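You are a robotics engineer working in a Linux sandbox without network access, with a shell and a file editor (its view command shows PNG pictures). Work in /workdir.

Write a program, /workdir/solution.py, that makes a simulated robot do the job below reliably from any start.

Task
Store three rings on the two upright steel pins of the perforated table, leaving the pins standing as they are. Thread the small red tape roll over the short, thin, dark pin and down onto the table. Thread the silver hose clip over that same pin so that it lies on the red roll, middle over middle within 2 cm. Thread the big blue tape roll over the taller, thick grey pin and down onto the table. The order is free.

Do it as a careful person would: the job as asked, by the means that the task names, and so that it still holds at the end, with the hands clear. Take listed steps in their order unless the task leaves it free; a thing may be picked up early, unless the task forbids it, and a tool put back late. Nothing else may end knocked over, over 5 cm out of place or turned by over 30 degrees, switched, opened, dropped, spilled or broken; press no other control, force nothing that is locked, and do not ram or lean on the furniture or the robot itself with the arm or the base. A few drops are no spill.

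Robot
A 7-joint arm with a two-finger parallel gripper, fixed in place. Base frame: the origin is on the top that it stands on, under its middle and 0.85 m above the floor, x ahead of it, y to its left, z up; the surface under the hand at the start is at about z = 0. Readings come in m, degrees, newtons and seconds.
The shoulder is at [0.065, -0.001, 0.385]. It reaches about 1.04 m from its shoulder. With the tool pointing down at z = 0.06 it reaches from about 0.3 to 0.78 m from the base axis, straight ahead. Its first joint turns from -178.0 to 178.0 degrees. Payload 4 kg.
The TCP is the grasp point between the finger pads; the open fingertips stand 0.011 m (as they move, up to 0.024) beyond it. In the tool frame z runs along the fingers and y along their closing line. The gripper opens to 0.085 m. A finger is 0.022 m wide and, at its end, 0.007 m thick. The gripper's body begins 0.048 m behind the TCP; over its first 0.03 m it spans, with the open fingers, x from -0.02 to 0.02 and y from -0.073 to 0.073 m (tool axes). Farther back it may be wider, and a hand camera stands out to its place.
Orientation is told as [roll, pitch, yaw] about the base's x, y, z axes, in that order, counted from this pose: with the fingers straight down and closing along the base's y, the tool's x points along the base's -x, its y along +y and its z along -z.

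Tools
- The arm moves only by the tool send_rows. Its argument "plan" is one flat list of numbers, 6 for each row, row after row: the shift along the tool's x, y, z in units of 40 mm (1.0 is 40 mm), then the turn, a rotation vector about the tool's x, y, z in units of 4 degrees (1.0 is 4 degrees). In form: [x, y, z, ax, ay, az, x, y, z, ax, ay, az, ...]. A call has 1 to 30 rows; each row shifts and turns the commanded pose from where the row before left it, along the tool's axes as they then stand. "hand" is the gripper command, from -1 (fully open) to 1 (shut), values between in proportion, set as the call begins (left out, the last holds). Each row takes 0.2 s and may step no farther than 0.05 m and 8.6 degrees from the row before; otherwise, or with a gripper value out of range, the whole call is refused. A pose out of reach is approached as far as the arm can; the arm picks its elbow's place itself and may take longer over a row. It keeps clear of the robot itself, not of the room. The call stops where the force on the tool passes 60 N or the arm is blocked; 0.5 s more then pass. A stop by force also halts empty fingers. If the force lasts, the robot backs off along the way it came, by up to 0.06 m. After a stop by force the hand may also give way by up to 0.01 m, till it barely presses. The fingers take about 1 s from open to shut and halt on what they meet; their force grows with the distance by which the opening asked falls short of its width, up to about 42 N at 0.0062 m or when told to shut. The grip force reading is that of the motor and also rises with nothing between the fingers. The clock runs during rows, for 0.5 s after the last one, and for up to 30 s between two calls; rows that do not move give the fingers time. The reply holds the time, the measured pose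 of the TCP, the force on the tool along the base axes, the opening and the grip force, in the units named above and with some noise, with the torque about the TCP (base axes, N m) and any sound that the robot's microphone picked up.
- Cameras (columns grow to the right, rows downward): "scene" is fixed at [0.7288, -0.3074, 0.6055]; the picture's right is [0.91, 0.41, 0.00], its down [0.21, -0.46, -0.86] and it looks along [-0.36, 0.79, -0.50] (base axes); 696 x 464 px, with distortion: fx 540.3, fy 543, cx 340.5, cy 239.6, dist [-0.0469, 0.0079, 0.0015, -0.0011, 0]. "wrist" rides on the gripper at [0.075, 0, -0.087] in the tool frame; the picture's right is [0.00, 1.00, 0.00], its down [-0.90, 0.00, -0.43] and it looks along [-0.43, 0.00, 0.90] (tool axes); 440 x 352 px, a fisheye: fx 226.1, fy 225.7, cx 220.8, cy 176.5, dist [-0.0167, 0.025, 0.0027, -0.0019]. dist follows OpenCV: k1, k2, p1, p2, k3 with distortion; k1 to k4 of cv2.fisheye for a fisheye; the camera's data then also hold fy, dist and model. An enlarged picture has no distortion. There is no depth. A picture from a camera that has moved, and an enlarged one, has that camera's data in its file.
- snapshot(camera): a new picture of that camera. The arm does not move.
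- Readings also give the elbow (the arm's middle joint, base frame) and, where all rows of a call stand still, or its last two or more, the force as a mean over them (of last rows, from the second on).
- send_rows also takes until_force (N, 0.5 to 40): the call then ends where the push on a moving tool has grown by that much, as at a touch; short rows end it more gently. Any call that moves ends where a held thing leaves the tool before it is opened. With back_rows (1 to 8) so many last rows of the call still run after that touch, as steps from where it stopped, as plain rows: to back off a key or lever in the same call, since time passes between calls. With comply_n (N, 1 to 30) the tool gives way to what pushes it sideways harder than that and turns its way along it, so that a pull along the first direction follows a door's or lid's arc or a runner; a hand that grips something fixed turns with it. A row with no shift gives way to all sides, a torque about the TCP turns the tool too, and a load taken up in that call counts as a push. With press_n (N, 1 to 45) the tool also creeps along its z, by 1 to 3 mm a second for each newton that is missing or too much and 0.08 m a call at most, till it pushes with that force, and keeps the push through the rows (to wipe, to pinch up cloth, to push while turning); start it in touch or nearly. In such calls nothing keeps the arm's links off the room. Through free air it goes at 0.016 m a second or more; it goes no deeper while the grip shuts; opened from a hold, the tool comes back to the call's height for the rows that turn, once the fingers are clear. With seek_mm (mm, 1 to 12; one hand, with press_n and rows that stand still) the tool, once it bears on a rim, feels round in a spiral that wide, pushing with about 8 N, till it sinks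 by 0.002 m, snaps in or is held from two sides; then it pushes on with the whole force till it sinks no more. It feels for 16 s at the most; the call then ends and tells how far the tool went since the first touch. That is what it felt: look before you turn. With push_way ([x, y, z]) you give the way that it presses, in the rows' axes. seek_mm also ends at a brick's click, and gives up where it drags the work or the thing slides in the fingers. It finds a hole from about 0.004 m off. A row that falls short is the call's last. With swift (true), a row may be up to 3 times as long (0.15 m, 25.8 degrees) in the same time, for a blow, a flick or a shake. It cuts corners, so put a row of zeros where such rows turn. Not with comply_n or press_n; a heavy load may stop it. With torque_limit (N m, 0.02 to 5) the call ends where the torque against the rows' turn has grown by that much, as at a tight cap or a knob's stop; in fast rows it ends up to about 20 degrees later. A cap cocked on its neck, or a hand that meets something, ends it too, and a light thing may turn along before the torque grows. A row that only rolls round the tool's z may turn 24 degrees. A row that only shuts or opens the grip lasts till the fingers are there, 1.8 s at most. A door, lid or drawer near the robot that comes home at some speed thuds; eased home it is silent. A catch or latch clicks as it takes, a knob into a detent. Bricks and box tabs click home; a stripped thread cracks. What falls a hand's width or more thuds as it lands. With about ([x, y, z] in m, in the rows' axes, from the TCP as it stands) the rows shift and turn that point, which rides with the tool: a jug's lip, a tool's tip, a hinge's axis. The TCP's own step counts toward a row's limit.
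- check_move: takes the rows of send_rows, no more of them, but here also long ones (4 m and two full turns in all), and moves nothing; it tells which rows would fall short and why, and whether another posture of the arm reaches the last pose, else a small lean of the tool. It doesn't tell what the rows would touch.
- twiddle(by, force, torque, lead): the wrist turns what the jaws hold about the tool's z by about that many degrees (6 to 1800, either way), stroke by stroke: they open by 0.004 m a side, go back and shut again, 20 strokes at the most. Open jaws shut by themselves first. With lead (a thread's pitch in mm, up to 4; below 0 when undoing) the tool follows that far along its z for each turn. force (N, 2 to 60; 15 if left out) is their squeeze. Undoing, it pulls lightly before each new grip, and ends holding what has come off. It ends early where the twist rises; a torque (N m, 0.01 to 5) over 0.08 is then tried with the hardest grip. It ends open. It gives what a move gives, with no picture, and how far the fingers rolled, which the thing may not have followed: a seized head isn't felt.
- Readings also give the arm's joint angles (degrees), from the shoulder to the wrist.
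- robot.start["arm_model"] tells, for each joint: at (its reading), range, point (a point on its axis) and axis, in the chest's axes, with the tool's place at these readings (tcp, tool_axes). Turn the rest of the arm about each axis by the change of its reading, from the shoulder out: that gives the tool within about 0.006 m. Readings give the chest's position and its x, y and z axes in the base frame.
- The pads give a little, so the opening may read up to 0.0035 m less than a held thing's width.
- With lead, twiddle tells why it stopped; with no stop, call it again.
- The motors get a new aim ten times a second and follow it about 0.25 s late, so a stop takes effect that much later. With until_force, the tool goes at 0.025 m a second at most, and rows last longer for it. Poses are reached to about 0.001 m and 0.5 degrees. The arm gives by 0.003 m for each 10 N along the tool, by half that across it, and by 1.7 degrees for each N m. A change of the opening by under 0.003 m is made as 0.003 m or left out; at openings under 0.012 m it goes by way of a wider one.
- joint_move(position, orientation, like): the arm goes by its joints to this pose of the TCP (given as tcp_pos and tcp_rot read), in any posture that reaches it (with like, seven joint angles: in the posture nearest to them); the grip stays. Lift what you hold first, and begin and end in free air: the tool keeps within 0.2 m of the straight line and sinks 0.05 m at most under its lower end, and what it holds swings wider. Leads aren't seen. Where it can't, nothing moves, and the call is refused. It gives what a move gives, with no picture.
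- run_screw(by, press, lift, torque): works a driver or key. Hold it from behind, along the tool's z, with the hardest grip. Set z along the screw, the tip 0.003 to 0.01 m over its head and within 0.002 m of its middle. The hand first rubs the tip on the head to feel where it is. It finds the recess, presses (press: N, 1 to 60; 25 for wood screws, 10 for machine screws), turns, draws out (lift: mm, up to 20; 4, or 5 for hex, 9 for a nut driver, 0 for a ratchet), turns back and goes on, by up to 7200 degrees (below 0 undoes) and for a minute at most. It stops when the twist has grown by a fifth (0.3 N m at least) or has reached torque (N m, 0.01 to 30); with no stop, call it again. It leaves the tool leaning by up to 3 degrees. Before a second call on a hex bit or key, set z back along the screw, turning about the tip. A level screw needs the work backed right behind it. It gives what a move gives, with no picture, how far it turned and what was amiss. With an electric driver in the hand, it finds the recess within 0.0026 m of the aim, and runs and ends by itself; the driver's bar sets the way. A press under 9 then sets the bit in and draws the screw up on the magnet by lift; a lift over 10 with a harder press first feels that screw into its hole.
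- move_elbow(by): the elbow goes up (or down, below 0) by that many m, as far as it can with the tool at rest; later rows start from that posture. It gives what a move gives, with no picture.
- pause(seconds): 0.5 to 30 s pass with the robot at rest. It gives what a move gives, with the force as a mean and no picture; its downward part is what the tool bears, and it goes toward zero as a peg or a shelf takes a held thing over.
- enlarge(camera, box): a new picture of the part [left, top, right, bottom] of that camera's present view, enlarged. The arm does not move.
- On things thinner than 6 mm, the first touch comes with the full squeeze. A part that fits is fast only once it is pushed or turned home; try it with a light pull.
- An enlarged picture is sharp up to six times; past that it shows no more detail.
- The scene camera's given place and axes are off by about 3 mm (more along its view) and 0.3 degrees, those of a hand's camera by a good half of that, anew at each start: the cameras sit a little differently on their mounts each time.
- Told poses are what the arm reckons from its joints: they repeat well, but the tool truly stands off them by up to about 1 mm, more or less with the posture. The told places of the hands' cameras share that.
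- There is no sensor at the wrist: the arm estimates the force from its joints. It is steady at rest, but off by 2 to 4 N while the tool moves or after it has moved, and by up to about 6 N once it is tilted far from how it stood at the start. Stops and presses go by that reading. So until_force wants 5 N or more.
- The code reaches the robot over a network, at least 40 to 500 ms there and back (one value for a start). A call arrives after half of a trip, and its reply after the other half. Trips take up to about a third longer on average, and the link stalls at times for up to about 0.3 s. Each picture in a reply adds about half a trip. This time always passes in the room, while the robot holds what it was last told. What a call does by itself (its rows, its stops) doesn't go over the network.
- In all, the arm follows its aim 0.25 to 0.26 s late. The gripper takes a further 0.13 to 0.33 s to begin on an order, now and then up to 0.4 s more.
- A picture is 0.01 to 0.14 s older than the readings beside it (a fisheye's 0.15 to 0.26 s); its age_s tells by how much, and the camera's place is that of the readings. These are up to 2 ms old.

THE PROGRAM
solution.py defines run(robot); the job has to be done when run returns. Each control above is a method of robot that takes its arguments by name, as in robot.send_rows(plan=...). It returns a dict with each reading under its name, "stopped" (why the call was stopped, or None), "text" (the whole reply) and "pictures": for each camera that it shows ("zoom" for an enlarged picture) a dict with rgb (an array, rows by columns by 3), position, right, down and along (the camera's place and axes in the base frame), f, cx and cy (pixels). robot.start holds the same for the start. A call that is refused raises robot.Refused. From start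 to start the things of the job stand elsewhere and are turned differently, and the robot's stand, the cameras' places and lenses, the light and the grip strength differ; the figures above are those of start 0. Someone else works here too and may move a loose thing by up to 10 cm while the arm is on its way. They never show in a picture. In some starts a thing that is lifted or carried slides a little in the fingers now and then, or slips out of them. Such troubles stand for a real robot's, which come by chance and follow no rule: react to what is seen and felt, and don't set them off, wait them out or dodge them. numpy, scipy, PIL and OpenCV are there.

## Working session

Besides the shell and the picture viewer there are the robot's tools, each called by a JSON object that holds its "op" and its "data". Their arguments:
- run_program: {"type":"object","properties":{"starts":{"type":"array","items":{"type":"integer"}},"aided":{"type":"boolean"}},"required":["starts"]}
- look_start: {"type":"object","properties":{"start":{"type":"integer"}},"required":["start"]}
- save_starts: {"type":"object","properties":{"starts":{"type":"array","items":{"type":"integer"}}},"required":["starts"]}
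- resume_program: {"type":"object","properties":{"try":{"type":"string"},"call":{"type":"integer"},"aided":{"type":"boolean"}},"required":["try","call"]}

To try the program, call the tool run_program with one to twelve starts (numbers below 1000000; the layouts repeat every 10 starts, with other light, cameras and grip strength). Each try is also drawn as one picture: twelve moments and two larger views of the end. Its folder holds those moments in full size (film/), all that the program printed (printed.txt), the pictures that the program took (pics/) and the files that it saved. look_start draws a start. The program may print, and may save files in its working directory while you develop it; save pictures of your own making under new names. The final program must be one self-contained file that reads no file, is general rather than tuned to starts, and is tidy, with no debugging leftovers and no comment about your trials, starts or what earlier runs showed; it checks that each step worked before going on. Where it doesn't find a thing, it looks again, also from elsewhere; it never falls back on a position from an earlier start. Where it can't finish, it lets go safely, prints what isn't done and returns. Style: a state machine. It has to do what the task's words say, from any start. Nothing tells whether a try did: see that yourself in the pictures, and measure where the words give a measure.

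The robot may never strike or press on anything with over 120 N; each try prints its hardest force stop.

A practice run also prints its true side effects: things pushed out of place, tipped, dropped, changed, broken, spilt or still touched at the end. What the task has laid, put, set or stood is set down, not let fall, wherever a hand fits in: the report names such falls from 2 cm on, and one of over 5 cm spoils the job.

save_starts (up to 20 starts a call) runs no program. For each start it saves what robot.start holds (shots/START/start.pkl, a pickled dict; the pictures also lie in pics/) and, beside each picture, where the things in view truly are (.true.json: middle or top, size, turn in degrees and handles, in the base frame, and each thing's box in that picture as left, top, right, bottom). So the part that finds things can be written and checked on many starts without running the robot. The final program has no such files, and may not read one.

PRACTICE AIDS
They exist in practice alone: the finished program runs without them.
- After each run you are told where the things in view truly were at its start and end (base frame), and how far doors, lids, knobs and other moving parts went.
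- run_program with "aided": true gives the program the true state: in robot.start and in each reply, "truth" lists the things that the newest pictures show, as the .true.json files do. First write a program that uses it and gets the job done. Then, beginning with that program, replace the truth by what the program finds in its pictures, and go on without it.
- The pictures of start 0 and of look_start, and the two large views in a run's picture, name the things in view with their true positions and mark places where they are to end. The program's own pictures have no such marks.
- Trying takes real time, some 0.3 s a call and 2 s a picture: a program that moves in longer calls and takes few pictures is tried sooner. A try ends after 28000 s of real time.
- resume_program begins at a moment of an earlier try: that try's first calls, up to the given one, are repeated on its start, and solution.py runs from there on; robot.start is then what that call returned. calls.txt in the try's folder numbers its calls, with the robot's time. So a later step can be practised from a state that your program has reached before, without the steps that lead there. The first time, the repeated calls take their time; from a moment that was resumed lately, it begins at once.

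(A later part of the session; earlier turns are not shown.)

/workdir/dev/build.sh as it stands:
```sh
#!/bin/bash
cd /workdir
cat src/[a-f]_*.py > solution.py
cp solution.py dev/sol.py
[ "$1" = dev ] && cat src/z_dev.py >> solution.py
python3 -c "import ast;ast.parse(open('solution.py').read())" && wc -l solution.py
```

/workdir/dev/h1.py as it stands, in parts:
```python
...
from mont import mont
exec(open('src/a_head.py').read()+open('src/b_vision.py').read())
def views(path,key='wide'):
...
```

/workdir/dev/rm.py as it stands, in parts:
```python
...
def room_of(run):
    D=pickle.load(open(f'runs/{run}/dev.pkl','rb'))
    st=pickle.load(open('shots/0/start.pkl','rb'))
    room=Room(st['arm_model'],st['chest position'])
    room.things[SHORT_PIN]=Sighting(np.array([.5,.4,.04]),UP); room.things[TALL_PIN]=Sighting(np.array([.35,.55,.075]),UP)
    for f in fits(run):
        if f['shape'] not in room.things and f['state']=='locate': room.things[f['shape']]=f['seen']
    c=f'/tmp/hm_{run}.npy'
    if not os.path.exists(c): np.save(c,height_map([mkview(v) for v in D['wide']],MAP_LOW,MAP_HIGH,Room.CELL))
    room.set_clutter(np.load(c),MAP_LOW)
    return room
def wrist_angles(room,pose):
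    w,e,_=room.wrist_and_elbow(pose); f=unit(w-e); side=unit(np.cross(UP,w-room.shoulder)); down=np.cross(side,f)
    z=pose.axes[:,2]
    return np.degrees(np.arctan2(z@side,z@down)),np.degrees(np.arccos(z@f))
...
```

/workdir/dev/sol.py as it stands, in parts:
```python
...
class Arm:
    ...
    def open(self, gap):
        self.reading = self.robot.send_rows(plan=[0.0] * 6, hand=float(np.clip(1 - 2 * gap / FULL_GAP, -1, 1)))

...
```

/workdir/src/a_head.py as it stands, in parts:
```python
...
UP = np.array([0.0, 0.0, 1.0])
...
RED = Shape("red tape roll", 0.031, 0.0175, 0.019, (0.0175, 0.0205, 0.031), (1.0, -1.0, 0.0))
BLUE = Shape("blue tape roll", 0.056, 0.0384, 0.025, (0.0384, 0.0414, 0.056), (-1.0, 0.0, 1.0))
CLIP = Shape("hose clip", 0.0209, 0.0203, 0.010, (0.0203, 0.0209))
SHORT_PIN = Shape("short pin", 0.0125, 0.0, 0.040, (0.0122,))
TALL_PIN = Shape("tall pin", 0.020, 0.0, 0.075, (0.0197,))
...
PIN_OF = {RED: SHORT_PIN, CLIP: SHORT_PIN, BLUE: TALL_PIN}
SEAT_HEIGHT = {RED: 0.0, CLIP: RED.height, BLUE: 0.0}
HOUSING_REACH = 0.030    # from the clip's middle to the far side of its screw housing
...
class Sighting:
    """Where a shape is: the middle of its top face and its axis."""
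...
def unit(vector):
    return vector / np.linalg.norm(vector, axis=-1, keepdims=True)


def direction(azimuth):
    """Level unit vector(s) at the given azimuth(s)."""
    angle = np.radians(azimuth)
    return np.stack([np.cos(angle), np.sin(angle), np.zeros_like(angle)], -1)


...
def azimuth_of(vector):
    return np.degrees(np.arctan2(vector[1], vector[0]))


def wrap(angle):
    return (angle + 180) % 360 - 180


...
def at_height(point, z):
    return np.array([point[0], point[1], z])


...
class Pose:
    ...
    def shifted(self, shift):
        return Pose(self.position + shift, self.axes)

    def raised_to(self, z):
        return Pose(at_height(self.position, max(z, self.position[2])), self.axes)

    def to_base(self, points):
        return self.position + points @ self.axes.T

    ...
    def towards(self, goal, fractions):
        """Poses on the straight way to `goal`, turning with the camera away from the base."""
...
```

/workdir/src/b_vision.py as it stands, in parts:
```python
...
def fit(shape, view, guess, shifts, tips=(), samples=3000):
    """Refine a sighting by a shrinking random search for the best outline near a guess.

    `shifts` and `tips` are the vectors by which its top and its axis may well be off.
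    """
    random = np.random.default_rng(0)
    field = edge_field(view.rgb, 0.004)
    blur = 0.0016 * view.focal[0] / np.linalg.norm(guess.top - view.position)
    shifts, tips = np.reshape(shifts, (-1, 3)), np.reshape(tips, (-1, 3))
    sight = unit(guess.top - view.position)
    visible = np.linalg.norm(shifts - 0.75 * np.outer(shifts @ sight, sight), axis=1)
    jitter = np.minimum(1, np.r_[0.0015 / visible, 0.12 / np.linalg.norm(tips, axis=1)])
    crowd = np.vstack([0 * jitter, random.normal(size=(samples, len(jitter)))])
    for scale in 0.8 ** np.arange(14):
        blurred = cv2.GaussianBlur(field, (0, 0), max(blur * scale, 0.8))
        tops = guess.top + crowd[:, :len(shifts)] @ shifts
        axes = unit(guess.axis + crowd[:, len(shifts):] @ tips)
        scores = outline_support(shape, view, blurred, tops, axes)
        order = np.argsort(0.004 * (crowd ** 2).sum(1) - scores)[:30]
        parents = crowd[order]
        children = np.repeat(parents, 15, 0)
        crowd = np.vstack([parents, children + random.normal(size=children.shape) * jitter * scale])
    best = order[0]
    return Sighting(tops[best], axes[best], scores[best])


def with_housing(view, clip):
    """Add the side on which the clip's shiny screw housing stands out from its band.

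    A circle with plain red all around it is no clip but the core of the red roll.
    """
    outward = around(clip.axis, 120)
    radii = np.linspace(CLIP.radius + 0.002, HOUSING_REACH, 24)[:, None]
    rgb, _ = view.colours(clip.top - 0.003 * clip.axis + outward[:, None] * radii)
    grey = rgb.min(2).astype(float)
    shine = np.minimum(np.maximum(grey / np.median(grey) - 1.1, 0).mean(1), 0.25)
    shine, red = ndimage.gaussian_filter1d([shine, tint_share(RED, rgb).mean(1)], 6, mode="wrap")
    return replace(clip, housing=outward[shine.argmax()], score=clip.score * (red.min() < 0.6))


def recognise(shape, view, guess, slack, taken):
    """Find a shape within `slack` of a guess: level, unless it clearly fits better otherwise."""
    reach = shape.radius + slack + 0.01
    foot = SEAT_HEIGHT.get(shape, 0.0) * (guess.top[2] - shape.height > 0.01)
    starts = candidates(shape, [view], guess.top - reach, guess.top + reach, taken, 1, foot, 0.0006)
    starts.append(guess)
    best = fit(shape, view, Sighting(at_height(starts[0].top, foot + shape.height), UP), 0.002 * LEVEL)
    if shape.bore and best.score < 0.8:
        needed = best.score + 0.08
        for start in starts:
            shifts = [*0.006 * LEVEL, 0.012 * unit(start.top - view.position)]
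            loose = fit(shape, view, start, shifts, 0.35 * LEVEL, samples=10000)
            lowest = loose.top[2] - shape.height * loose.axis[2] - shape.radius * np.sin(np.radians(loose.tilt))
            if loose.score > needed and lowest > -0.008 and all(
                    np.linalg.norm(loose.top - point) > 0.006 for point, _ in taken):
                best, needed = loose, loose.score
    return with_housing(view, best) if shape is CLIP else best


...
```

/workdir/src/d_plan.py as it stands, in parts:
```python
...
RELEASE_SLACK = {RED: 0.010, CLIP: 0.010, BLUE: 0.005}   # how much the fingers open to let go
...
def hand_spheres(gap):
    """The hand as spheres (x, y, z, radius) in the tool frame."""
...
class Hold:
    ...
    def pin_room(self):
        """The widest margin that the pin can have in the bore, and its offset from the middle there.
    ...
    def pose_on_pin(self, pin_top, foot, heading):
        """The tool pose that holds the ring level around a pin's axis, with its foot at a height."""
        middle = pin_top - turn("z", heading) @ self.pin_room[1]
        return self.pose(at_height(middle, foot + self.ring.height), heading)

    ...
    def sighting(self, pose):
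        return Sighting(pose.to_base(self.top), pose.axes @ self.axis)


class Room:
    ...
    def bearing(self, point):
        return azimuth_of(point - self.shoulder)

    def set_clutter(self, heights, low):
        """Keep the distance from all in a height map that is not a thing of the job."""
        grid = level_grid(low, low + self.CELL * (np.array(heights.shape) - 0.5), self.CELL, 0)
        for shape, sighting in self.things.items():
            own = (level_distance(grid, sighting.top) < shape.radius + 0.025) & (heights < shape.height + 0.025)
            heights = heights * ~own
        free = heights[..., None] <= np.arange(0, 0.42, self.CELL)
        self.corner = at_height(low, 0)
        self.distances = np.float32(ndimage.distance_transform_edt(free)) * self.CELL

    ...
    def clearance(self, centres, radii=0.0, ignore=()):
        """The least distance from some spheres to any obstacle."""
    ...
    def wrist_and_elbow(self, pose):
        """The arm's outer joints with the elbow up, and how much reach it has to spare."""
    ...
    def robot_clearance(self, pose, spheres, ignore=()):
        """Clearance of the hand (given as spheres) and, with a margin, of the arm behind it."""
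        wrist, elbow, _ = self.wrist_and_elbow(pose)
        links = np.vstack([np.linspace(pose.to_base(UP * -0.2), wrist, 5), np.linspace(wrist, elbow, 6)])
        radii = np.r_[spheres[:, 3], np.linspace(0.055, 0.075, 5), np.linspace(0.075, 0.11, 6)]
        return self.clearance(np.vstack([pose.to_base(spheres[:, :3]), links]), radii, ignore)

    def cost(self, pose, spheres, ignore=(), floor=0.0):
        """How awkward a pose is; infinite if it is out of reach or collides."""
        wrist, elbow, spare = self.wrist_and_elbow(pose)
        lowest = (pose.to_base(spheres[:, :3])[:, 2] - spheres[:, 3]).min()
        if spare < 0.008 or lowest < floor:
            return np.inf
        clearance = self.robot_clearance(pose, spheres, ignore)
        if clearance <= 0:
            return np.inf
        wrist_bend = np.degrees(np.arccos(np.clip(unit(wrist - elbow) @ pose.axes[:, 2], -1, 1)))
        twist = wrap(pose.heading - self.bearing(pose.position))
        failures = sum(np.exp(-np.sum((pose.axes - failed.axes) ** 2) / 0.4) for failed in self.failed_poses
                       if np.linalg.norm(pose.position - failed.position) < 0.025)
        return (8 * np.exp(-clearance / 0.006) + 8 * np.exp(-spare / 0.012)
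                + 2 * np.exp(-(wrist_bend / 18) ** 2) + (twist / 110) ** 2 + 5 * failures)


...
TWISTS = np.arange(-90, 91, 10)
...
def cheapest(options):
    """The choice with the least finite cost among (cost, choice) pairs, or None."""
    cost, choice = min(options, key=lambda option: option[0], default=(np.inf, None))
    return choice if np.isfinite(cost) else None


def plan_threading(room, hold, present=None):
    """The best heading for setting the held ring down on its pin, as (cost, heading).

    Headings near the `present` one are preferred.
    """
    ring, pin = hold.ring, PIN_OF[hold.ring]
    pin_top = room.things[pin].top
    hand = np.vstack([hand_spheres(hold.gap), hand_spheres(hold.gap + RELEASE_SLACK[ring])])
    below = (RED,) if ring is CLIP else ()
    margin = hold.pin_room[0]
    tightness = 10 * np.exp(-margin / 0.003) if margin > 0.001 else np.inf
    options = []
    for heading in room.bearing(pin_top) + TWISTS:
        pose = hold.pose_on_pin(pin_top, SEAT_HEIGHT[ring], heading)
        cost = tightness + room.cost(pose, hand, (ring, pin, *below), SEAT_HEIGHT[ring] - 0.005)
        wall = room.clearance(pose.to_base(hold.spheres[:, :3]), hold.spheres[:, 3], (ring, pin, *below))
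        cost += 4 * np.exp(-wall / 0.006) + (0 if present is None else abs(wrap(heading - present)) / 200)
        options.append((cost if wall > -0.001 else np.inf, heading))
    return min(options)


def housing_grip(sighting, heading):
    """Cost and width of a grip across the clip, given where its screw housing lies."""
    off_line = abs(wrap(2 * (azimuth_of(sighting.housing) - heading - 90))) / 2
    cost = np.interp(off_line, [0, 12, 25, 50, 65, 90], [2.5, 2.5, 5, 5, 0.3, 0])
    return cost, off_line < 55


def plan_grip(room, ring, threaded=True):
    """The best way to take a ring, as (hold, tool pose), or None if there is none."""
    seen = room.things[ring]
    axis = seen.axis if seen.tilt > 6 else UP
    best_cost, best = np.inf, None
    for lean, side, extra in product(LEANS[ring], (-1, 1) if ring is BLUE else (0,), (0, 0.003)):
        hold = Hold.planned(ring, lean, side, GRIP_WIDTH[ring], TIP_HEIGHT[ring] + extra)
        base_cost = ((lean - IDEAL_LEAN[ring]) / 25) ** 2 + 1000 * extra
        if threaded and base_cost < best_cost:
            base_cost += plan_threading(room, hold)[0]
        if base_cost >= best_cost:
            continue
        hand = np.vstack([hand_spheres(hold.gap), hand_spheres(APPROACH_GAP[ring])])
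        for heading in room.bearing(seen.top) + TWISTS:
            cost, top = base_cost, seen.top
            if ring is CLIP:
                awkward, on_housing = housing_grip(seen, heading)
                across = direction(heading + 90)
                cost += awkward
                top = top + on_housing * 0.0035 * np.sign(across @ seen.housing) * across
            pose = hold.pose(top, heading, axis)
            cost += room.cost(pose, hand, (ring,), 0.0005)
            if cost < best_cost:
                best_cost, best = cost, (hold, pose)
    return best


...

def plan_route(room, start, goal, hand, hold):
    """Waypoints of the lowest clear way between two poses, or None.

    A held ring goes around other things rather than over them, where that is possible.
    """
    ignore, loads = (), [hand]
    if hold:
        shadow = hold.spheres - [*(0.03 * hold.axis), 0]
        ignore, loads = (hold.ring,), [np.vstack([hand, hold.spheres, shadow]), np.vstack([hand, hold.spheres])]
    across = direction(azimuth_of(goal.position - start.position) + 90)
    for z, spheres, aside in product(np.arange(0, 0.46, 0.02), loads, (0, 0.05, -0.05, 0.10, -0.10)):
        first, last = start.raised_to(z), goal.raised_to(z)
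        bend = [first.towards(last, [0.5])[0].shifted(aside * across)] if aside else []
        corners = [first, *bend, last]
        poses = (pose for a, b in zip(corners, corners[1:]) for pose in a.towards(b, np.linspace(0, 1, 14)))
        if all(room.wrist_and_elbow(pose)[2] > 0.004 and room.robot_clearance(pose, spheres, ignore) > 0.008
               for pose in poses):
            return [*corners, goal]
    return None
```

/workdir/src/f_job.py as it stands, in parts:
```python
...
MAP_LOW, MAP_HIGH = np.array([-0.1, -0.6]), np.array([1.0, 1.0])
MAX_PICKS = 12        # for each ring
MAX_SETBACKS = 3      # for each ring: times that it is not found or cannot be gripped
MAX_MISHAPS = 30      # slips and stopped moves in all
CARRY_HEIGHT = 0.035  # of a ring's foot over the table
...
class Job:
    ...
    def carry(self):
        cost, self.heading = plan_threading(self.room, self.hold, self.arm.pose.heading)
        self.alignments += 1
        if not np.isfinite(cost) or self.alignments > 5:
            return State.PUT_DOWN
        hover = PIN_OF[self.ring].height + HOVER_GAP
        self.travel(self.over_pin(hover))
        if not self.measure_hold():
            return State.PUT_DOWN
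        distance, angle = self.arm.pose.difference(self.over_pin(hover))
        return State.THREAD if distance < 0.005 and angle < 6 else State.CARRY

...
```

```bash
cd /workdir && python3 - <<'E'
p='src/b_vision.py'; s=open(p).read()
s=s.replace("red.min() < 0.6","red.min() < 0.5")
s=s.replace('''        order = np.argsort(0.004 * (crowd ** 2).sum(1) - scores)[:30]
''','''        lowest = tops[:, 2] - shape.height * axes[:, 2] - shape.radius * np.hypot(*axes[:, :2].T)
        scores -= 25 * np.maximum(0, -0.001 - lowest)   # nothing lies inside the table
        order = np.argsort(0.004 * (crowd ** 2).sum(1) - scores)[:30]
''')
s=s.replace('''            lowest = loose.top[2] - shape.height * loose.axis[2] - shape.radius * np.sin(np.radians(loose.tilt))
            if loose.score > needed and lowest > -0.008 and all(
                    np.linalg.norm(loose.top - point) > 0.006 for point, _ in taken):
''','''            if loose.score > needed and all(np.linalg.norm(loose.top - point) > 0.006 for point, _ in taken):
''')
open(p,'w').write(s)

p='src/d_plan.py'; s=open(p).read()
s=s.replace('''        wrist_bend = np.degrees(np.arccos(np.clip(unit(wrist - elbow) @ pose.axes[:, 2], -1, 1)))
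        twist = wrap(pose.heading - self.bearing(pose.position))
''','''        # The wrist works well when it is bent inwards or sideways, not straight or backwards.
        side = direction(self.bearing(wrist) + 90)
        inwards = np.cross(side, unit(wrist - elbow))
        bend = np.hypot(max(inwards @ pose.axes[:, 2], 0), side @ pose.axes[:, 2])
''')
s=s.replace("2 * np.exp(-(wrist_bend / 18) ** 2) + (twist / 110) ** 2","2 * np.exp(-(bend / 0.32) ** 2) + (self.twist(pose) / 110) ** 2")
s=s.replace('''    def set_clutter(''','''    def twist(self, pose):
        """How far the tool is turned from heading straight away from the shoulder."""
        return wrap(pose.heading - self.bearing(pose.position))

    def set_clutter(''')
a=s.index("def plan_threading"); b=s.index("def housing_grip")
s=s[:a]+'''def threading_costs(room, hold):
    """The cost of setting the held ring down on its pin with each of the twists."""
    ring, pin = hold.ring, PIN_OF[hold.ring]
    pin_top = room.things[pin].top
    hand = np.vstack([hand_spheres(hold.gap), hand_spheres(hold.gap + RELEASE_SLACK[ring])])
    margin = hold.pin_room[0]
    costs = np.full(len(TWISTS), 10 * np.exp(-margin / 0.003) if margin > 0.001 else np.inf)
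    for i, heading in enumerate(room.bearing(pin_top) + TWISTS):
        pose = hold.pose_on_pin(pin_top, SEAT_HEIGHT[ring], heading)
        wall = room.clearance(pose.to_base(hold.spheres[:, :3]), hold.spheres[:, 3], STACK[ring])
        costs[i] += room.cost(pose, hand, STACK[ring], SEAT_HEIGHT[ring] - 0.005)
        costs[i] += 4 * np.exp(-wall / 0.006) if wall > -0.001 else np.inf
    return costs


def turning_costs(twist):
    """The cost of turning the hand from one twist to each of the twists."""
    return abs(TWISTS - twist) / 120


def plan_threading(room, hold, pose):
    """The best heading for threading the ring that is now held at `pose`, or None."""
    costs = threading_costs(room, hold) + turning_costs(pose.heading - room.bearing(hold.sighting(pose).top))
    return cheapest(zip(costs, room.bearing(room.things[PIN_OF[hold.ring]].top) + TWISTS))


'''+s[b:]
s=s.replace("    return abs(TWISTS - twist) / 120","    return abs(TWISTS - wrap(twist)) / 120")
s=s.replace('''        if threaded and base_cost < best_cost:
            base_cost += plan_threading(room, hold)[0]
        if base_cost >= best_cost:
            continue
''','''        if base_cost >= best_cost:
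            continue
        onward = threading_costs(room, hold) if threaded else np.zeros(len(TWISTS))
''')
s=s.replace('''        for heading in room.bearing(seen.top) + TWISTS:
            cost, top = base_cost, seen.top
            if ring is CLIP:
''','''        for twist in TWISTS:
            heading, top = room.bearing(seen.top) + twist, seen.top
            cost = base_cost + (onward + turning_costs(twist)).min()
            if cost >= best_cost:
                continue
            if ring is CLIP:
''')
a=s.index("def plan_route")
s=s[:a]+'''def plan_route(room, start, goal, hand, hold):
    """Waypoints of a low and short clear way between two poses, or None.

    A held ring goes around other things rather than over them, in case it slips.
    """
    spheres, ignore = (np.vstack([hand, hold.spheres]), (hold.ring,)) if hold else (hand, ())
    across = direction(azimuth_of(goal.position - start.position) + 90)
    levels = np.arange(min(start.position[2], goal.position[2], 0.45), 0.46, 0.01)
    best_cost, best = np.inf, None
    for cost, z, aside in sorted((z + 0.4 * abs(aside), z, aside)
                                 for z, aside in product(levels, (0, 0.05, -0.05, 0.10, -0.10))):
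        if cost >= best_cost:
            break
        first, last = start.raised_to(z), goal.raised_to(z)
        bend = [first.towards(last, [0.5])[0].shifted(aside * across)] if aside else []
        corners = [first, *bend, last]
        poses = [pose for a, b in zip(corners, corners[1:]) for pose in a.towards(b, np.linspace(0, 1, 14))]
        if all(room.wrist_and_elbow(pose)[2] > 0.004 and room.robot_clearance(pose, spheres, ignore) > 0.008
               for pose in poses):
            if hold:
                shadows = [pose.to_base(hold.spheres[:, :3]) * (1, 1, 0) + UP * 0.008 for pose in poses]
                cost += 0.15 * np.mean([room.clearance(shadow, 0, STACK[hold.ring]) < 0.008
                                        for shadow in shadows])
            if cost < best_cost:
                best_cost, best = cost, [*corners, goal]
    return best
'''
open(p,'w').write(s)

p='src/a_head.py'; s=open(p).read()
s=s.replace("SEAT_HEIGHT = {","STACK = {RED: (RED, SHORT_PIN), CLIP: (CLIP, RED, SHORT_PIN), BLUE: (BLUE, TALL_PIN)}\nSEAT_HEIGHT = {")
open(p,'w').write(s)

p='src/f_job.py'; s=open(p).read()
s=s.replace('''        cost, self.heading = plan_threading(self.room, self.hold, self.arm.pose.heading)
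        self.alignments += 1
        if not np.isfinite(cost) or self.alignments > 5:''','''        self.heading = plan_threading(self.room, self.hold, self.arm.pose)
        self.alignments += 1
        if self.heading is None or self.alignments > 5:''')
s=s.replace("MAX_PICKS = 12 ","MAX_PICKS = 20 ").replace("MAX_MISHAPS = 30","MAX_MISHAPS = 40")
open(p,'w').write(s)
E
dev/build.sh dev; cat > dev/p4.py <<'E'
import sys,time; sys.path.insert(0,'dev')
from rm import *
for run in sys.argv[1:]:
    room=room_of(run)
    print(run,end=' ')
    for ring in (RED,CLIP,BLUE):
        t=time.process_time(); hold,pose=plan_grip(room,ring); t1=time.process_time()
        h=plan_threading(room,hold,pose); pin=PIN_OF[ring]
        goal=hold.pose_on_pin(room.things[pin].top,pin.height+.012,h)
        r=plan_route(room,pose.shifted(UP*.035),goal,hand_spheres(hold.gap),hold)
        print(f"| l{np.degrees(np.arccos(-pose.axes[2,2])):.0f} tw{room.twist(pose):.0f}>{room.twist(goal):.0f} q{np.round(wrist_angles(room,pose)).astype(int)}>{np.round(wrist_angles(room,goal)).astype(int)} n{len(r)} z{(r[0].position[2]-pose.position[2])*1000:.0f} {t1-t:.1f}/{time.process_time()-t1:.1f}s",end=' ')
        room.things[ring]=Sighting(at_height(hold.sighting(goal).top,SEAT_HEIGHT[ring]+ring.height),UP)
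    print()
E
python3 dev/p4.py 009_start20 009_start11 009_start22 011_start2{3,4,5,6,7,8,9}
```

```text
1349 solution.py
009_start20 | l0 tw0>0 q[ 0 33]>[ 0 47] n3 z35 0.2/0.0s Traceback (most recent call last):
  File "/workdir/dev/p4.py", line 7, in <module>
    t=time.process_time(); hold,pose=plan_grip(room,ring); t1=time.process_time()
                                     ~~~~~~~~~^^^^^^^^^^^
  File "<string>", line 671, in plan_grip
  File "<string>", line 648, in housing_grip
  File "<string>", line 83, in azimuth_of
TypeError: 'NoneType' object is not subscriptable
```

```bash
cd /workdir && sed -i "s/room.things\[f\['shape'\]\]=f\['seen'\]/room.things[f['shape']]=with_housing(f['view'],f['seen']) if f['shape'] is CLIP else f['seen']/" dev/rm.py && python3 dev/p4.py 009_start20 009_start11 009_start22 011_start2{3,4,5,6,7,8,9}
```

```text
009_start20 | l0 tw0>0 q[ 0 33]>[ 0 47] n3 z35 0.2/0.0s | l30 tw40>50 q[34 42]>[62 31] n4 z35 0.3/0.0s | l50 tw43>45 q[81 41]>[91 44] n3 z65 0.3/0.1s 
009_start11 | l5 tw-10>-10 q[-1 42]>[-1 38] n3 z45 0.3/0.0s | l10 tw40>40 q[ 9 48]>[12 34] n3 z35 0.2/0.0s | l50 tw-38>-37 q[-85  37]>[-113   44] n3 z75 0.5/0.1s 
009_start22 | l5 tw0>0 q[ 0 49]>[ 0 38] n3 z45 0.4/0.0s | l5 tw30>30 q[ 3 57]>[ 4 39] n3 z35 0.3/0.0s | l50 tw43>45 q[92 42]>[91 44] n4 z55 0.4/0.4s 
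011_start23 | l0 tw0>0 q[ 0 30]>[ 0 47] n3 z35 0.4/0.1s | l25 tw10>50 q[ 9 33]>[49 30] n3 z35 0.6/0.0s | l50 tw43>45 q[81 41]>[91 44] n3 z65 0.3/0.1s 
011_start24 | l0 tw0>0 q[ 0 31]>[ 0 47] n3 z35 0.4/0.0s | l25 tw10>50 q[ 8 37]>[49 30] n3 z35 0.6/0.0s | l50 tw43>45 q[82 41]>[91 44] n4 z65 0.7/0.2s 
011_start25 | l0 tw0>0 q[ 0 26]>[ 0 47] n3 z35 0.4/0.0s | l30 tw-30>-50 q[-28  40]>[-62  31] n3 z35 0.5/0.0s | l50 tw43>45 q[86 41]>[91 44] n3 z65 0.4/0.3s 
011_start26 | l0 tw-10>-10 q[ 0 34]>[ 0 47] n3 z35 0.3/0.0s | l5 tw-20>-20 q[-3 45]>[-3 39] n3 z45 0.6/0.0s | l50 tw43>45 q[83 41]>[91 44] n3 z85 0.5/0.2s 
011_start27 | l0 tw0>0 q[ 0 40]>[ 0 47] n3 z35 0.3/0.0s | l10 tw0>0 q[ 0 54]>[ 0 29] n3 z35 0.2/0.0s | l50 tw43>45 q[85 41]>[91 44] n4 z65 0.3/0.2s 
011_start28 | l0 tw30>30 q[ 0 29]>[ 0 47] n3 z35 0.4/0.0s | l5 tw20>20 q[ 3 40]>[ 3 39] n3 z55 0.3/0.0s | l50 tw43>45 q[77 42]>[91 44] n3 z65 0.4/0.1s 
011_start29 | l0 tw0>0 q[ 0 35]>[ 0 47] n3 z35 0.4/0.0s | l15 tw-20>-40 q[-8 49]>[-23  29] n3 z35 0.4/0.0s | l50 tw43>45 q[84 41]>[91 44] n3 z75 0.4/0.1s 
```

{"op": "run_program", "data": {"starts": [30,31,32,33,34,35,36,37,38,39,40,41], "aided": true}}

```text
start 30: the program ran to its end; ended at 243 s after 120 calls; force stops 0; side effects: none; picture: runs/012_start30/film.png
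truly, at the start (base frame, m): insulating tape middle [0.542, 0.24, 0.01], turned -17.0 degrees; short stop pin middle [0.5, 0.4, 0.005], turned 90.0 degrees; hose clip middle [0.616, 0.572, 0.006], turned -178.0 degrees; masking tape middle [0.635, 0.465, 0.013], turned -79.0 degrees; long stop pin middle [0.35, 0.55, 0.023], turned 90.0 degrees; grey metal block middle [0.315, 0.166, 0.144], turned 90.0 degrees; steel base plate middle [0.284, 0.169, 0.01], turned 90.0 degrees
truly, at the end (base frame, m): insulating tape middle [0.501, 0.401, 0.01], turned -2.0 degrees; short stop pin middle [0.5, 0.4, 0.005], turned 90.0 degrees; hose clip middle [0.499, 0.406, 0.025], turned -170.0 degrees; masking tape middle [0.36, 0.54, 0.013], turned -51.0 degrees; long stop pin middle [0.35, 0.55, 0.023], turned 90.0 degrees; fibre dust cap middle [0.309, 0.676, 0.04], turned -59.0 degrees; touch sensor switch middle [0.196, 0.614, 0.072], slid to 0.0 (shut 0.0, open 0.012); laser cladding head middle [0.214, 0.617, 0.042], turned -59.0 degrees; worn copper nozzle middle [0.091, 0.543, 0.04], turned -59.0 degrees; grey metal block middle [0.315, 0.166, 0.144], turned 90.0 degrees; steel base plate middle [0.284, 0.169, 0.01], turned 90.0 degrees; flange nut middle [0.05, 0.25, 0.052], turned 90.0 degrees
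truly, parts that move: touch sensor switch slides from 0 (shut) to 12 (open) mm: 0 at the start, 0 to 0 on the way, 0 at the end
All three rings are stored on their pins.

start 31: the program ran to its end; ended at 249 s after 122 calls; force stops 0; side effects: none; picture: runs/012_start31/film.png
truly, at the start (base frame, m): insulating tape middle [0.594, 0.356, 0.01], turned -49.0 degrees; short stop pin middle [0.5, 0.4, 0.005], turned 90.0 degrees; hose clip middle [0.48, 0.566, 0.006], turned 169.0 degrees; masking tape middle [0.609, 0.61, 0.013], turned 144.0 degrees; long stop pin middle [0.35, 0.55, 0.023], turned 90.0 degrees; grey metal block middle [0.315, 0.166, 0.144], turned 90.0 degrees; steel base plate middle [0.284, 0.169, 0.01], turned 90.0 degrees
truly, at the end (base frame, m): insulating tape middle [0.5, 0.4, 0.01], turned -43.0 degrees; short stop pin middle [0.5, 0.4, 0.005], turned 90.0 degrees; hose clip middle [0.504, 0.405, 0.025], turned 152.0 degrees; masking tape middle [0.343, 0.54, 0.013], turned 159.0 degrees; long stop pin middle [0.35, 0.55, 0.023], turned 90.0 degrees; fibre dust cap middle [0.309, 0.676, 0.04], turned -59.0 degrees; touch sensor switch middle [0.196, 0.614, 0.072], slid to 0.0 (shut 0.0, open 0.012); laser cladding head middle [0.214, 0.617, 0.042], turned -59.0 degrees; worn copper nozzle middle [0.091, 0.543, 0.04], turned -59.0 degrees; grey metal block middle [0.315, 0.166, 0.144], turned 90.0 degrees; steel base plate middle [0.284, 0.169, 0.01], turned 90.0 degrees; flange nut middle [0.05, 0.25, 0.052], turned 90.0 degrees
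truly, parts that move: touch sensor switch slides from 0 (shut) to 12 (open) mm: 0 at the start, 0 to 0 on the way, 0 at the end
All three rings are stored on their pins.

start 32: the program ran to its end; ended at 386 s after 185 calls; force stops 0; side effects: stop pin tipped; stop pin was pushed out of place; picture: runs/012_start32/film.png
truly, at the start (base frame, m): insulating tape middle [0.588, 0.427, 0.01], turned -147.0 degrees; short stop pin middle [0.5, 0.4, 0.005], turned 90.0 degrees; hose clip middle [0.442, 0.601, 0.006], turned 180.0 degrees; masking tape middle [0.672, 0.287, 0.013], turned -15.0 degrees; long stop pin middle [0.35, 0.55, 0.023], turned 90.0 degrees; worn copper nozzle middle [0.091, 0.543, 0.04], turned -59.0 degrees; touch sensor switch middle [0.196, 0.614, 0.072], slid to 0.0 (shut 0.0, open 0.012); flange nut middle [0.05, 0.25, 0.052], turned 90.0 degrees; laser cladding head middle [0.214, 0.617, 0.042], turned -59.0 degrees; strap clamp middle [0.041, 0.248, 0.014], turned 102.0 degrees; grey metal block middle [0.316, 0.166, 0.144], turned 90.0 degrees
truly, at the end (base frame, m): insulating tape middle [0.501, 0.398, 0.01], turned -147.0 degrees; short stop pin middle [0.501, 0.4, 0.005], turned 98.0 degrees; hose clip middle [0.497, 0.404, 0.025], turned -150.0 degrees; masking tape middle [0.36, 0.541, 0.013], turned 24.0 degrees; long stop pin middle [0.547, 0.533, 0.02], turned 100.0 degrees; fibre dust cap middle [0.309, 0.676, 0.04], turned -59.0 degrees; touch sensor switch middle [0.196, 0.614, 0.072], slid to 0.0 (shut 0.0, open 0.012); laser cladding head middle [0.214, 0.617, 0.042], turned -59.0 degrees; worn copper nozzle middle [0.091, 0.543, 0.04], turned -59.0 degrees; grey metal block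 middle [0.316, 0.166, 0.144], turned 90.0 degrees; steel base plate middle [0.284, 0.169, 0.01], turned 90.0 degrees; flange nut middle [0.05, 0.25, 0.052], turned 90.0 degrees
truly, parts that move: touch sensor switch slides from 0 (shut) to 12 (open) mm: 0 at the start, 0 to 0 on the way, 0 at the end
All three rings are stored on their pins.

start 33: the program ran to its end; ended at 263 s after 129 calls; force stops 0; side effects: none; picture: runs/012_start33/film.png
truly, at the start (base frame, m): insulating tape middle [0.57, 0.09, 0.01], turned 174.0 degrees; short stop pin middle [0.5, 0.4, 0.005], turned 90.0 degrees; hose clip middle [0.556, 0.641, 0.006], turned 148.0 degrees; masking tape middle [0.64, 0.466, 0.013], turned -158.0 degrees; long stop pin middle [0.35, 0.55, 0.023], turned 90.0 degrees; nozzle tray middle [0.59, -0.16, 0.007], turned 92.0 degrees; new copper nozzle middle [0.591, -0.205, 0.033], turned 90.0 degrees; grey metal block middle [0.315, 0.166, 0.144], turned 90.0 degrees; dusting brush middle [0.422, -0.268, 0.008], turned -180.0 degrees; steel base plate middle [0.284, 0.169, 0.01], turned 90.0 degrees
truly, at the end (base frame, m): insulating tape middle [0.501, 0.401, 0.01], turned -139.0 degrees; short stop pin middle [0.5, 0.4, 0.005], turned 90.0 degrees; hose clip middle [0.501, 0.405, 0.025], turned 177.0 degrees; masking tape middle [0.36, 0.543, 0.013], turned -134.0 degrees; long stop pin middle [0.35, 0.55, 0.023], turned 90.0 degrees; fibre dust cap middle [0.309, 0.676, 0.04], turned -59.0 degrees; touch sensor switch middle [0.196, 0.614, 0.072], slid to 0.0 (shut 0.0, open 0.012); laser cladding head middle [0.214, 0.617, 0.042], turned -59.0 degrees; worn copper nozzle middle [0.091, 0.543, 0.04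], turned -59.0 degrees; grey metal block middle [0.315, 0.166, 0.144], turned 90.0 degrees; steel base plate middle [0.284, 0.169, 0.01], turned 90.0 degrees
truly, parts that move: touch sensor switch slides from 0 (shut) to 12 (open) mm: 0 at the start, 0 to 0 on the way, 0 at the end
All three rings are stored on their pins.

start 34: the program ran to its end; ended at 236 s after 123 calls; force stops 0; side effects: none; picture: runs/012_start34/film.png
truly, at the start (base frame, m): insulating tape middle [0.558, 0.159, 0.01], turned 93.0 degrees; short stop pin middle [0.5, 0.4, 0.005], turned 90.0 degrees; hose clip middle [0.539, 0.663, 0.006], turned -37.0 degrees; masking tape middle [0.664, 0.422, 0.013], turned -48.0 degrees; long stop pin middle [0.35, 0.55, 0.023], turned 90.0 degrees; grey metal block middle [0.315, 0.166, 0.144], turned 90.0 degrees; steel base plate middle [0.284, 0.169, 0.01], turned 90.0 degrees
truly, at the end (base frame, m): insulating tape middle [0.502, 0.402, 0.01], turned 118.0 degrees; short stop pin middle [0.5, 0.4, 0.005], turned 90.0 degrees; hose clip middle [0.498, 0.397, 0.025], turned -15.0 degrees; masking tape middle [0.361, 0.543, 0.013], turned -18.0 degrees; long stop pin middle [0.35, 0.55, 0.023], turned 90.0 degrees; fibre dust cap middle [0.309, 0.676, 0.04], turned -59.0 degrees; touch sensor switch middle [0.196, 0.614, 0.072], slid to 0.0 (shut 0.0, open 0.012); laser cladding head middle [0.214, 0.617, 0.042], turned -59.0 degrees; worn copper nozzle middle [0.091, 0.543, 0.04], turned -59.0 degrees; grey metal block middle [0.315, 0.166, 0.144], turned 90.0 degrees; steel base plate middle [0.284, 0.169, 0.01], turned 90.0 degrees; flange nut middle [0.05, 0.25, 0.052], turned 90.0 degrees
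truly, parts that move: touch sensor switch slides from 0 (shut) to 12 (open) mm: 0 at the start, 0 to 0 on the way, 0 at the end
All three rings are stored on their pins.

start 35: the program ran to its end; ended at 245 s after 118 calls; force stops 0; side effects: none; picture: runs/012_start35/film.png
truly, at the start (base frame, m): insulating tape middle [0.514, 0.178, 0.01], turned 163.0 degrees; short stop pin middle [0.5, 0.4, 0.005], turned 90.0 degrees; hose clip middle [0.561, 0.659, 0.006], turned 92.0 degrees; masking tape middle [0.616, 0.445, 0.013], turned 142.0 degrees; long stop pin middle [0.35, 0.55, 0.023], turned 90.0 degrees; grey metal block middle [0.315, 0.166, 0.144], turned 90.0 degrees; nozzle tray middle [0.59, -0.16, 0.007], turned 92.0 degrees; new copper nozzle middle [0.591, -0.205, 0.033], turned 90.0 degrees; steel base plate middle [0.284, 0.169, 0.01], turned 90.0 degrees
truly, at the end (base frame, m): insulating tape middle [0.5, 0.401, 0.01], turned -177.0 degrees; short stop pin middle [0.5, 0.4, 0.005], turned 90.0 degrees; hose clip middle [0.505, 0.399, 0.025], turned 63.0 degrees; masking tape middle [0.36, 0.543, 0.013], turned 167.0 degrees; long stop pin middle [0.35, 0.55, 0.023], turned 90.0 degrees; fibre dust cap middle [0.309, 0.676, 0.04], turned -59.0 degrees; touch sensor switch middle [0.196, 0.614, 0.072], slid to 0.0 (shut 0.0, open 0.012); laser cladding head middle [0.214, 0.617, 0.042], turned -59.0 degrees; worn copper nozzle middle [0.091, 0.543, 0.04], turned -59.0 degrees; grey metal block middle [0.315, 0.166, 0.144], turned 90.0 degrees; steel base plate middle [0.284, 0.169, 0.01], turned 90.0 degrees; flange nut middle [0.05, 0.25, 0.052], turned 90.0 degrees
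truly, parts that move: touch sensor switch slides from 0 (shut) to 12 (open) mm: 0 at the start, 0 to 0 on the way, 0 at the end
All three rings are stored on their pins.

start 36: the program ran to its end; ended at 268 s after 137 calls; force stops 0; side effects: none; picture: runs/012_start36/film.png
truly, at the start (base frame, m): insulating tape middle [0.564, 0.199, 0.01], turned 109.0 degrees; short stop pin middle [0.5, 0.4, 0.005], turned 90.0 degrees; hose clip middle [0.572, 0.413, 0.006], turned -175.0 degrees; masking tape middle [0.513, 0.572, 0.013], turned -103.0 degrees; long stop pin middle [0.35, 0.55, 0.023], turned 90.0 degrees; touch sensor switch middle [0.196, 0.614, 0.072], slid to 0.0 (shut 0.0, open 0.012); grey metal block middle [0.316, 0.166, 0.144], turned 90.0 degrees; laser cladding head middle [0.214, 0.617, 0.042], turned -59.0 degrees; fibre dust cap middle [0.309, 0.676, 0.04], turned -59.0 degrees; worn copper nozzle middle [0.091, 0.543, 0.04], turned -59.0 degrees; steel base plate middle [0.284, 0.169, 0.01], turned 90.0 degrees; flange nut middle [0.05, 0.25, 0.052], turned 90.0 degrees; strap clamp middle [0.041, 0.248, 0.014], turned 102.0 degrees
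truly, at the end (base frame, m): insulating tape middle [0.5, 0.4, 0.01], turned 137.0 degrees; short stop pin middle [0.5, 0.4, 0.005], turned 90.0 degrees; hose clip middle [0.498, 0.403, 0.025], turned -136.0 degrees; masking tape middle [0.363, 0.544, 0.013], turned -92.0 degrees; long stop pin middle [0.35, 0.55, 0.023], turned 90.0 degrees; fibre dust cap middle [0.309, 0.676, 0.04], turned -59.0 degrees; touch sensor switch middle [0.196, 0.614, 0.072], slid to 0.0 (shut 0.0, open 0.012); laser cladding head middle [0.214, 0.617, 0.042], turned -59.0 degrees; worn copper nozzle middle [0.091, 0.543, 0.04], turned -59.0 degrees; grey metal block middle [0.316, 0.166, 0.144], turned 90.0 degrees; steel base plate middle [0.284, 0.169, 0.01], turned 90.0 degrees; flange nut middle [0.05, 0.25, 0.052], turned 90.0 degrees
truly, parts that move: touch sensor switch slides from 0 (shut) to 12 (open) mm: 0 at the start, 0 to 0 on the way, 0 at the end
All three rings are stored on their pins.

start 37: the program ran to its end; ended at 331 s after 170 calls; force stops 0; side effects: none; picture: runs/012_start37/film.png
truly, at the start (base frame, m): insulating tape middle [0.627, 0.114, 0.01], turned 112.0 degrees; short stop pin middle [0.5, 0.4, 0.005], turned 90.0 degrees; hose clip middle [0.489, 0.608, 0.006], turned -45.0 degrees; masking tape middle [0.638, 0.427, 0.013], turned -160.0 degrees; long stop pin middle [0.35, 0.55, 0.023], turned 90.0 degrees; grey metal block middle [0.316, 0.166, 0.144], turned 90.0 degrees; steel base plate middle [0.284, 0.169, 0.01], turned 90.0 degrees
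truly, at the end (base frame, m): insulating tape middle [0.499, 0.4, 0.01], turned 146.0 degrees; short stop pin middle [0.5, 0.4, 0.005], turned 90.0 degrees; hose clip middle [0.498, 0.397, 0.025], turned -35.0 degrees; masking tape middle [0.361, 0.551, 0.013], turned -97.0 degrees; long stop pin middle [0.35, 0.55, 0.023], turned 90.0 degrees; fibre dust cap middle [0.309, 0.676, 0.04], turned -59.0 degrees; touch sensor switch middle [0.196, 0.614, 0.072], slid to 0.0 (shut 0.0, open 0.012); laser cladding head middle [0.214, 0.617, 0.042], turned -59.0 degrees; worn copper nozzle middle [0.091, 0.543, 0.04], turned -59.0 degrees; grey metal block middle [0.316, 0.166, 0.144], turned 90.0 degrees; steel base plate middle [0.284, 0.169, 0.01], turned 90.0 degrees; flange nut middle [0.05, 0.25, 0.052], turned 90.0 degrees
truly, parts that move: touch sensor switch slides from 0 (shut) to 12 (open) mm: 0 at the start, 0 to 0 on the way, 0 at the end
All three rings are stored on their pins.

start 38: the program ran to its end; ended at 257 s after 120 calls; force stops 0; side effects: none; picture: runs/012_start38/film.png
truly, at the start (base frame, m): insulating tape middle [0.56, 0.091, 0.01], turned -87.0 degrees; short stop pin middle [0.5, 0.4, 0.005], turned 90.0 degrees; hose clip middle [0.502, 0.46, 0.006], turned 131.0 degrees; masking tape middle [0.655, 0.478, 0.013], turned -170.0 degrees; long stop pin middle [0.35, 0.55, 0.023], turned 90.0 degrees; nozzle tray middle [0.59, -0.16, 0.007], turned 92.0 degrees; new copper nozzle middle [0.591, -0.205, 0.033], turned 90.0 degrees; grey metal block middle [0.316, 0.166, 0.144], turned 90.0 degrees; dusting brush middle [0.422, -0.268, 0.008], turned -180.0 degrees; steel base plate middle [0.284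, 0.169, 0.01], turned 90.0 degrees; black strap clamp middle [0.494, -0.36, 0.022], turned 94.0 degrees
truly, at the end (base frame, m): insulating tape middle [0.499, 0.401, 0.01], turned -55.0 degrees; short stop pin middle [0.5, 0.4, 0.005], turned 90.0 degrees; hose clip middle [0.503, 0.404, 0.025], turned 129.0 degrees; masking tape middle [0.36, 0.541, 0.013], turned -144.0 degrees; long stop pin middle [0.35, 0.55, 0.023], turned 90.0 degrees; fibre dust cap middle [0.309, 0.676, 0.04], turned -59.0 degrees; touch sensor switch middle [0.196, 0.614, 0.072], slid to 0.0 (shut 0.0, open 0.012); laser cladding head middle [0.214, 0.617, 0.042], turned -59.0 degrees; worn copper nozzle middle [0.091, 0.543, 0.04], turned -59.0 degrees; grey metal block middle [0.316, 0.166, 0.144], turned 90.0 degrees; steel base plate middle [0.284, 0.169, 0.01], turned 90.0 degrees; flange nut middle [0.05, 0.25, 0.052], turned 90.0 degrees
truly, parts that move: touch sensor switch slides from 0 (shut) to 12 (open) mm: 0 at the start, 0 to 0 on the way, 0 at the end
All three rings are stored on their pins.

start 39: the program ran to its end; ended at 252 s after 136 calls; force stops 0; side effects: none; picture: runs/012_start39/film.png
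truly, at the start (base frame, m): insulating tape middle [0.565, 0.215, 0.01], turned -173.0 degrees; short stop pin middle [0.5, 0.4, 0.005], turned 90.0 degrees; hose clip middle [0.439, 0.663, 0.006], turned -60.0 degrees; masking tape middle [0.611, 0.471, 0.013], turned -49.0 degrees; long stop pin middle [0.35, 0.55, 0.023], turned 90.0 degrees; grey metal block middle [0.315, 0.166, 0.144], turned 90.0 degrees; steel base plate middle [0.284, 0.169, 0.01], turned 90.0 degrees; nozzle tray middle [0.59, -0.16, 0.007], turned 92.0 degrees; new copper nozzle middle [0.591, -0.205, 0.033], turned 90.0 degrees
truly, at the end (base frame, m): insulating tape middle [0.501, 0.401, 0.01], turned -153.0 degrees; short stop pin middle [0.5, 0.4, 0.005], turned 90.0 degrees; hose clip middle [0.5, 0.397, 0.025], turned -15.0 degrees; masking tape middle [0.359, 0.542, 0.013], turned -28.0 degrees; long stop pin middle [0.35, 0.55, 0.023], turned 90.0 degrees; fibre dust cap middle [0.309, 0.676, 0.04], turned -59.0 degrees; touch sensor switch middle [0.196, 0.614, 0.072], slid to 0.0 (shut 0.0, open 0.012); laser cladding head middle [0.214, 0.617, 0.042], turned -59.0 degrees; worn copper nozzle middle [0.091, 0.543, 0.04], turned -59.0 degrees; grey metal block middle [0.315, 0.166, 0.144], turned 90.0 degrees; steel base plate middle [0.284, 0.169, 0.01], turned 90.0 degrees
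truly, parts that move: touch sensor switch slides from 0 (shut) to 12 (open) mm: 0 at the start, 0 to 0 on the way, 0 at the end
All three rings are stored on their pins.

start 40: the program ran to its end; ended at 230 s after 120 calls; force stops 0; side effects: none; picture: runs/012_start40/film.png
truly, at the start (base frame, m): insulating tape middle [0.542, 0.24, 0.01], turned -17.0 degrees; short stop pin middle [0.5, 0.4, 0.005], turned 90.0 degrees; hose clip middle [0.616, 0.572, 0.006], turned -178.0 degrees; masking tape middle [0.635, 0.465, 0.013], turned -79.0 degrees; long stop pin middle [0.35, 0.55, 0.023], turned 90.0 degrees; grey metal block middle [0.315, 0.166, 0.144], turned 90.0 degrees; steel base plate middle [0.284, 0.169, 0.01], turned 90.0 degrees; nozzle tray middle [0.59, -0.16, 0.007], turned 92.0 degrees; new copper nozzle middle [0.591, -0.205, 0.033], turned 90.0 degrees
truly, at the end (base frame, m): insulating tape middle [0.501, 0.401, 0.01], turned -2.0 degrees; short stop pin middle [0.5, 0.4, 0.005], turned 90.0 degrees; hose clip middle [0.499, 0.404, 0.025], turned -170.0 degrees; masking tape middle [0.36, 0.542, 0.013], turned -53.0 degrees; long stop pin middle [0.35, 0.55, 0.023], turned 90.0 degrees; fibre dust cap middle [0.309, 0.676, 0.04], turned -59.0 degrees; touch sensor switch middle [0.196, 0.614, 0.072], slid to 0.0 (shut 0.0, open 0.012); laser cladding head middle [0.214, 0.617, 0.042], turned -59.0 degrees; worn copper nozzle middle [0.091, 0.543, 0.04], turned -59.0 degrees; grey metal block middle [0.315, 0.166, 0.144], turned 90.0 degrees; steel base plate middle [0.284, 0.169, 0.01], turned 90.0 degrees
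truly, parts that move: touch sensor switch slides from 0 (shut) to 12 (open) mm: 0 at the start, 0 to 0 on the way, 0 at the end
All three rings are stored on their pins.

start 41: the program ran to its end; ended at 256 s after 129 calls; force stops 0; side effects: none; picture: runs/012_start41/film.png
truly, at the start (base frame, m): insulating tape middle [0.594, 0.356, 0.01], turned -49.0 degrees; short stop pin middle [0.5, 0.4, 0.005], turned 90.0 degrees; hose clip middle [0.48, 0.566, 0.006], turned 169.0 degrees; masking tape middle [0.609, 0.61, 0.013], turned 144.0 degrees; long stop pin middle [0.35, 0.55, 0.023], turned 90.0 degrees; grey metal block middle [0.315, 0.166, 0.144], turned 90.0 degrees; steel base plate middle [0.284, 0.169, 0.01], turned 90.0 degrees; flange nut middle [0.05, 0.25, 0.052], turned 90.0 degrees; touch sensor switch middle [0.196, 0.614, 0.072], slid to 0.0 (shut 0.0, open 0.012); laser cladding head middle [0.214, 0.617, 0.042], turned -59.0 degrees
truly, at the end (base frame, m): insulating tape middle [0.501, 0.401, 0.01], turned -4.0 degrees; short stop pin middle [0.5, 0.4, 0.005], turned 90.0 degrees; hose clip middle [0.503, 0.405, 0.025], turned 157.0 degrees; masking tape middle [0.345, 0.538, 0.013], turned 161.0 degrees; long stop pin middle [0.35, 0.55, 0.023], turned 90.0 degrees; fibre dust cap middle [0.309, 0.676, 0.04], turned -59.0 degrees; touch sensor switch middle [0.196, 0.614, 0.072], slid to 0.0 (shut 0.0, open 0.012); laser cladding head middle [0.214, 0.617, 0.042], turned -59.0 degrees; worn copper nozzle middle [0.091, 0.543, 0.04], turned -59.0 degrees; grey metal block middle [0.315, 0.166, 0.144], turned 90.0 degrees; steel base plate middle [0.284, 0.169, 0.01], turned 90.0 degrees
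truly, parts that move: touch sensor switch slides from 0 (shut) to 12 (open) mm: 0 at the start, 0 to 0 on the way, 0 at the end
All three rings are stored on their pins.
```

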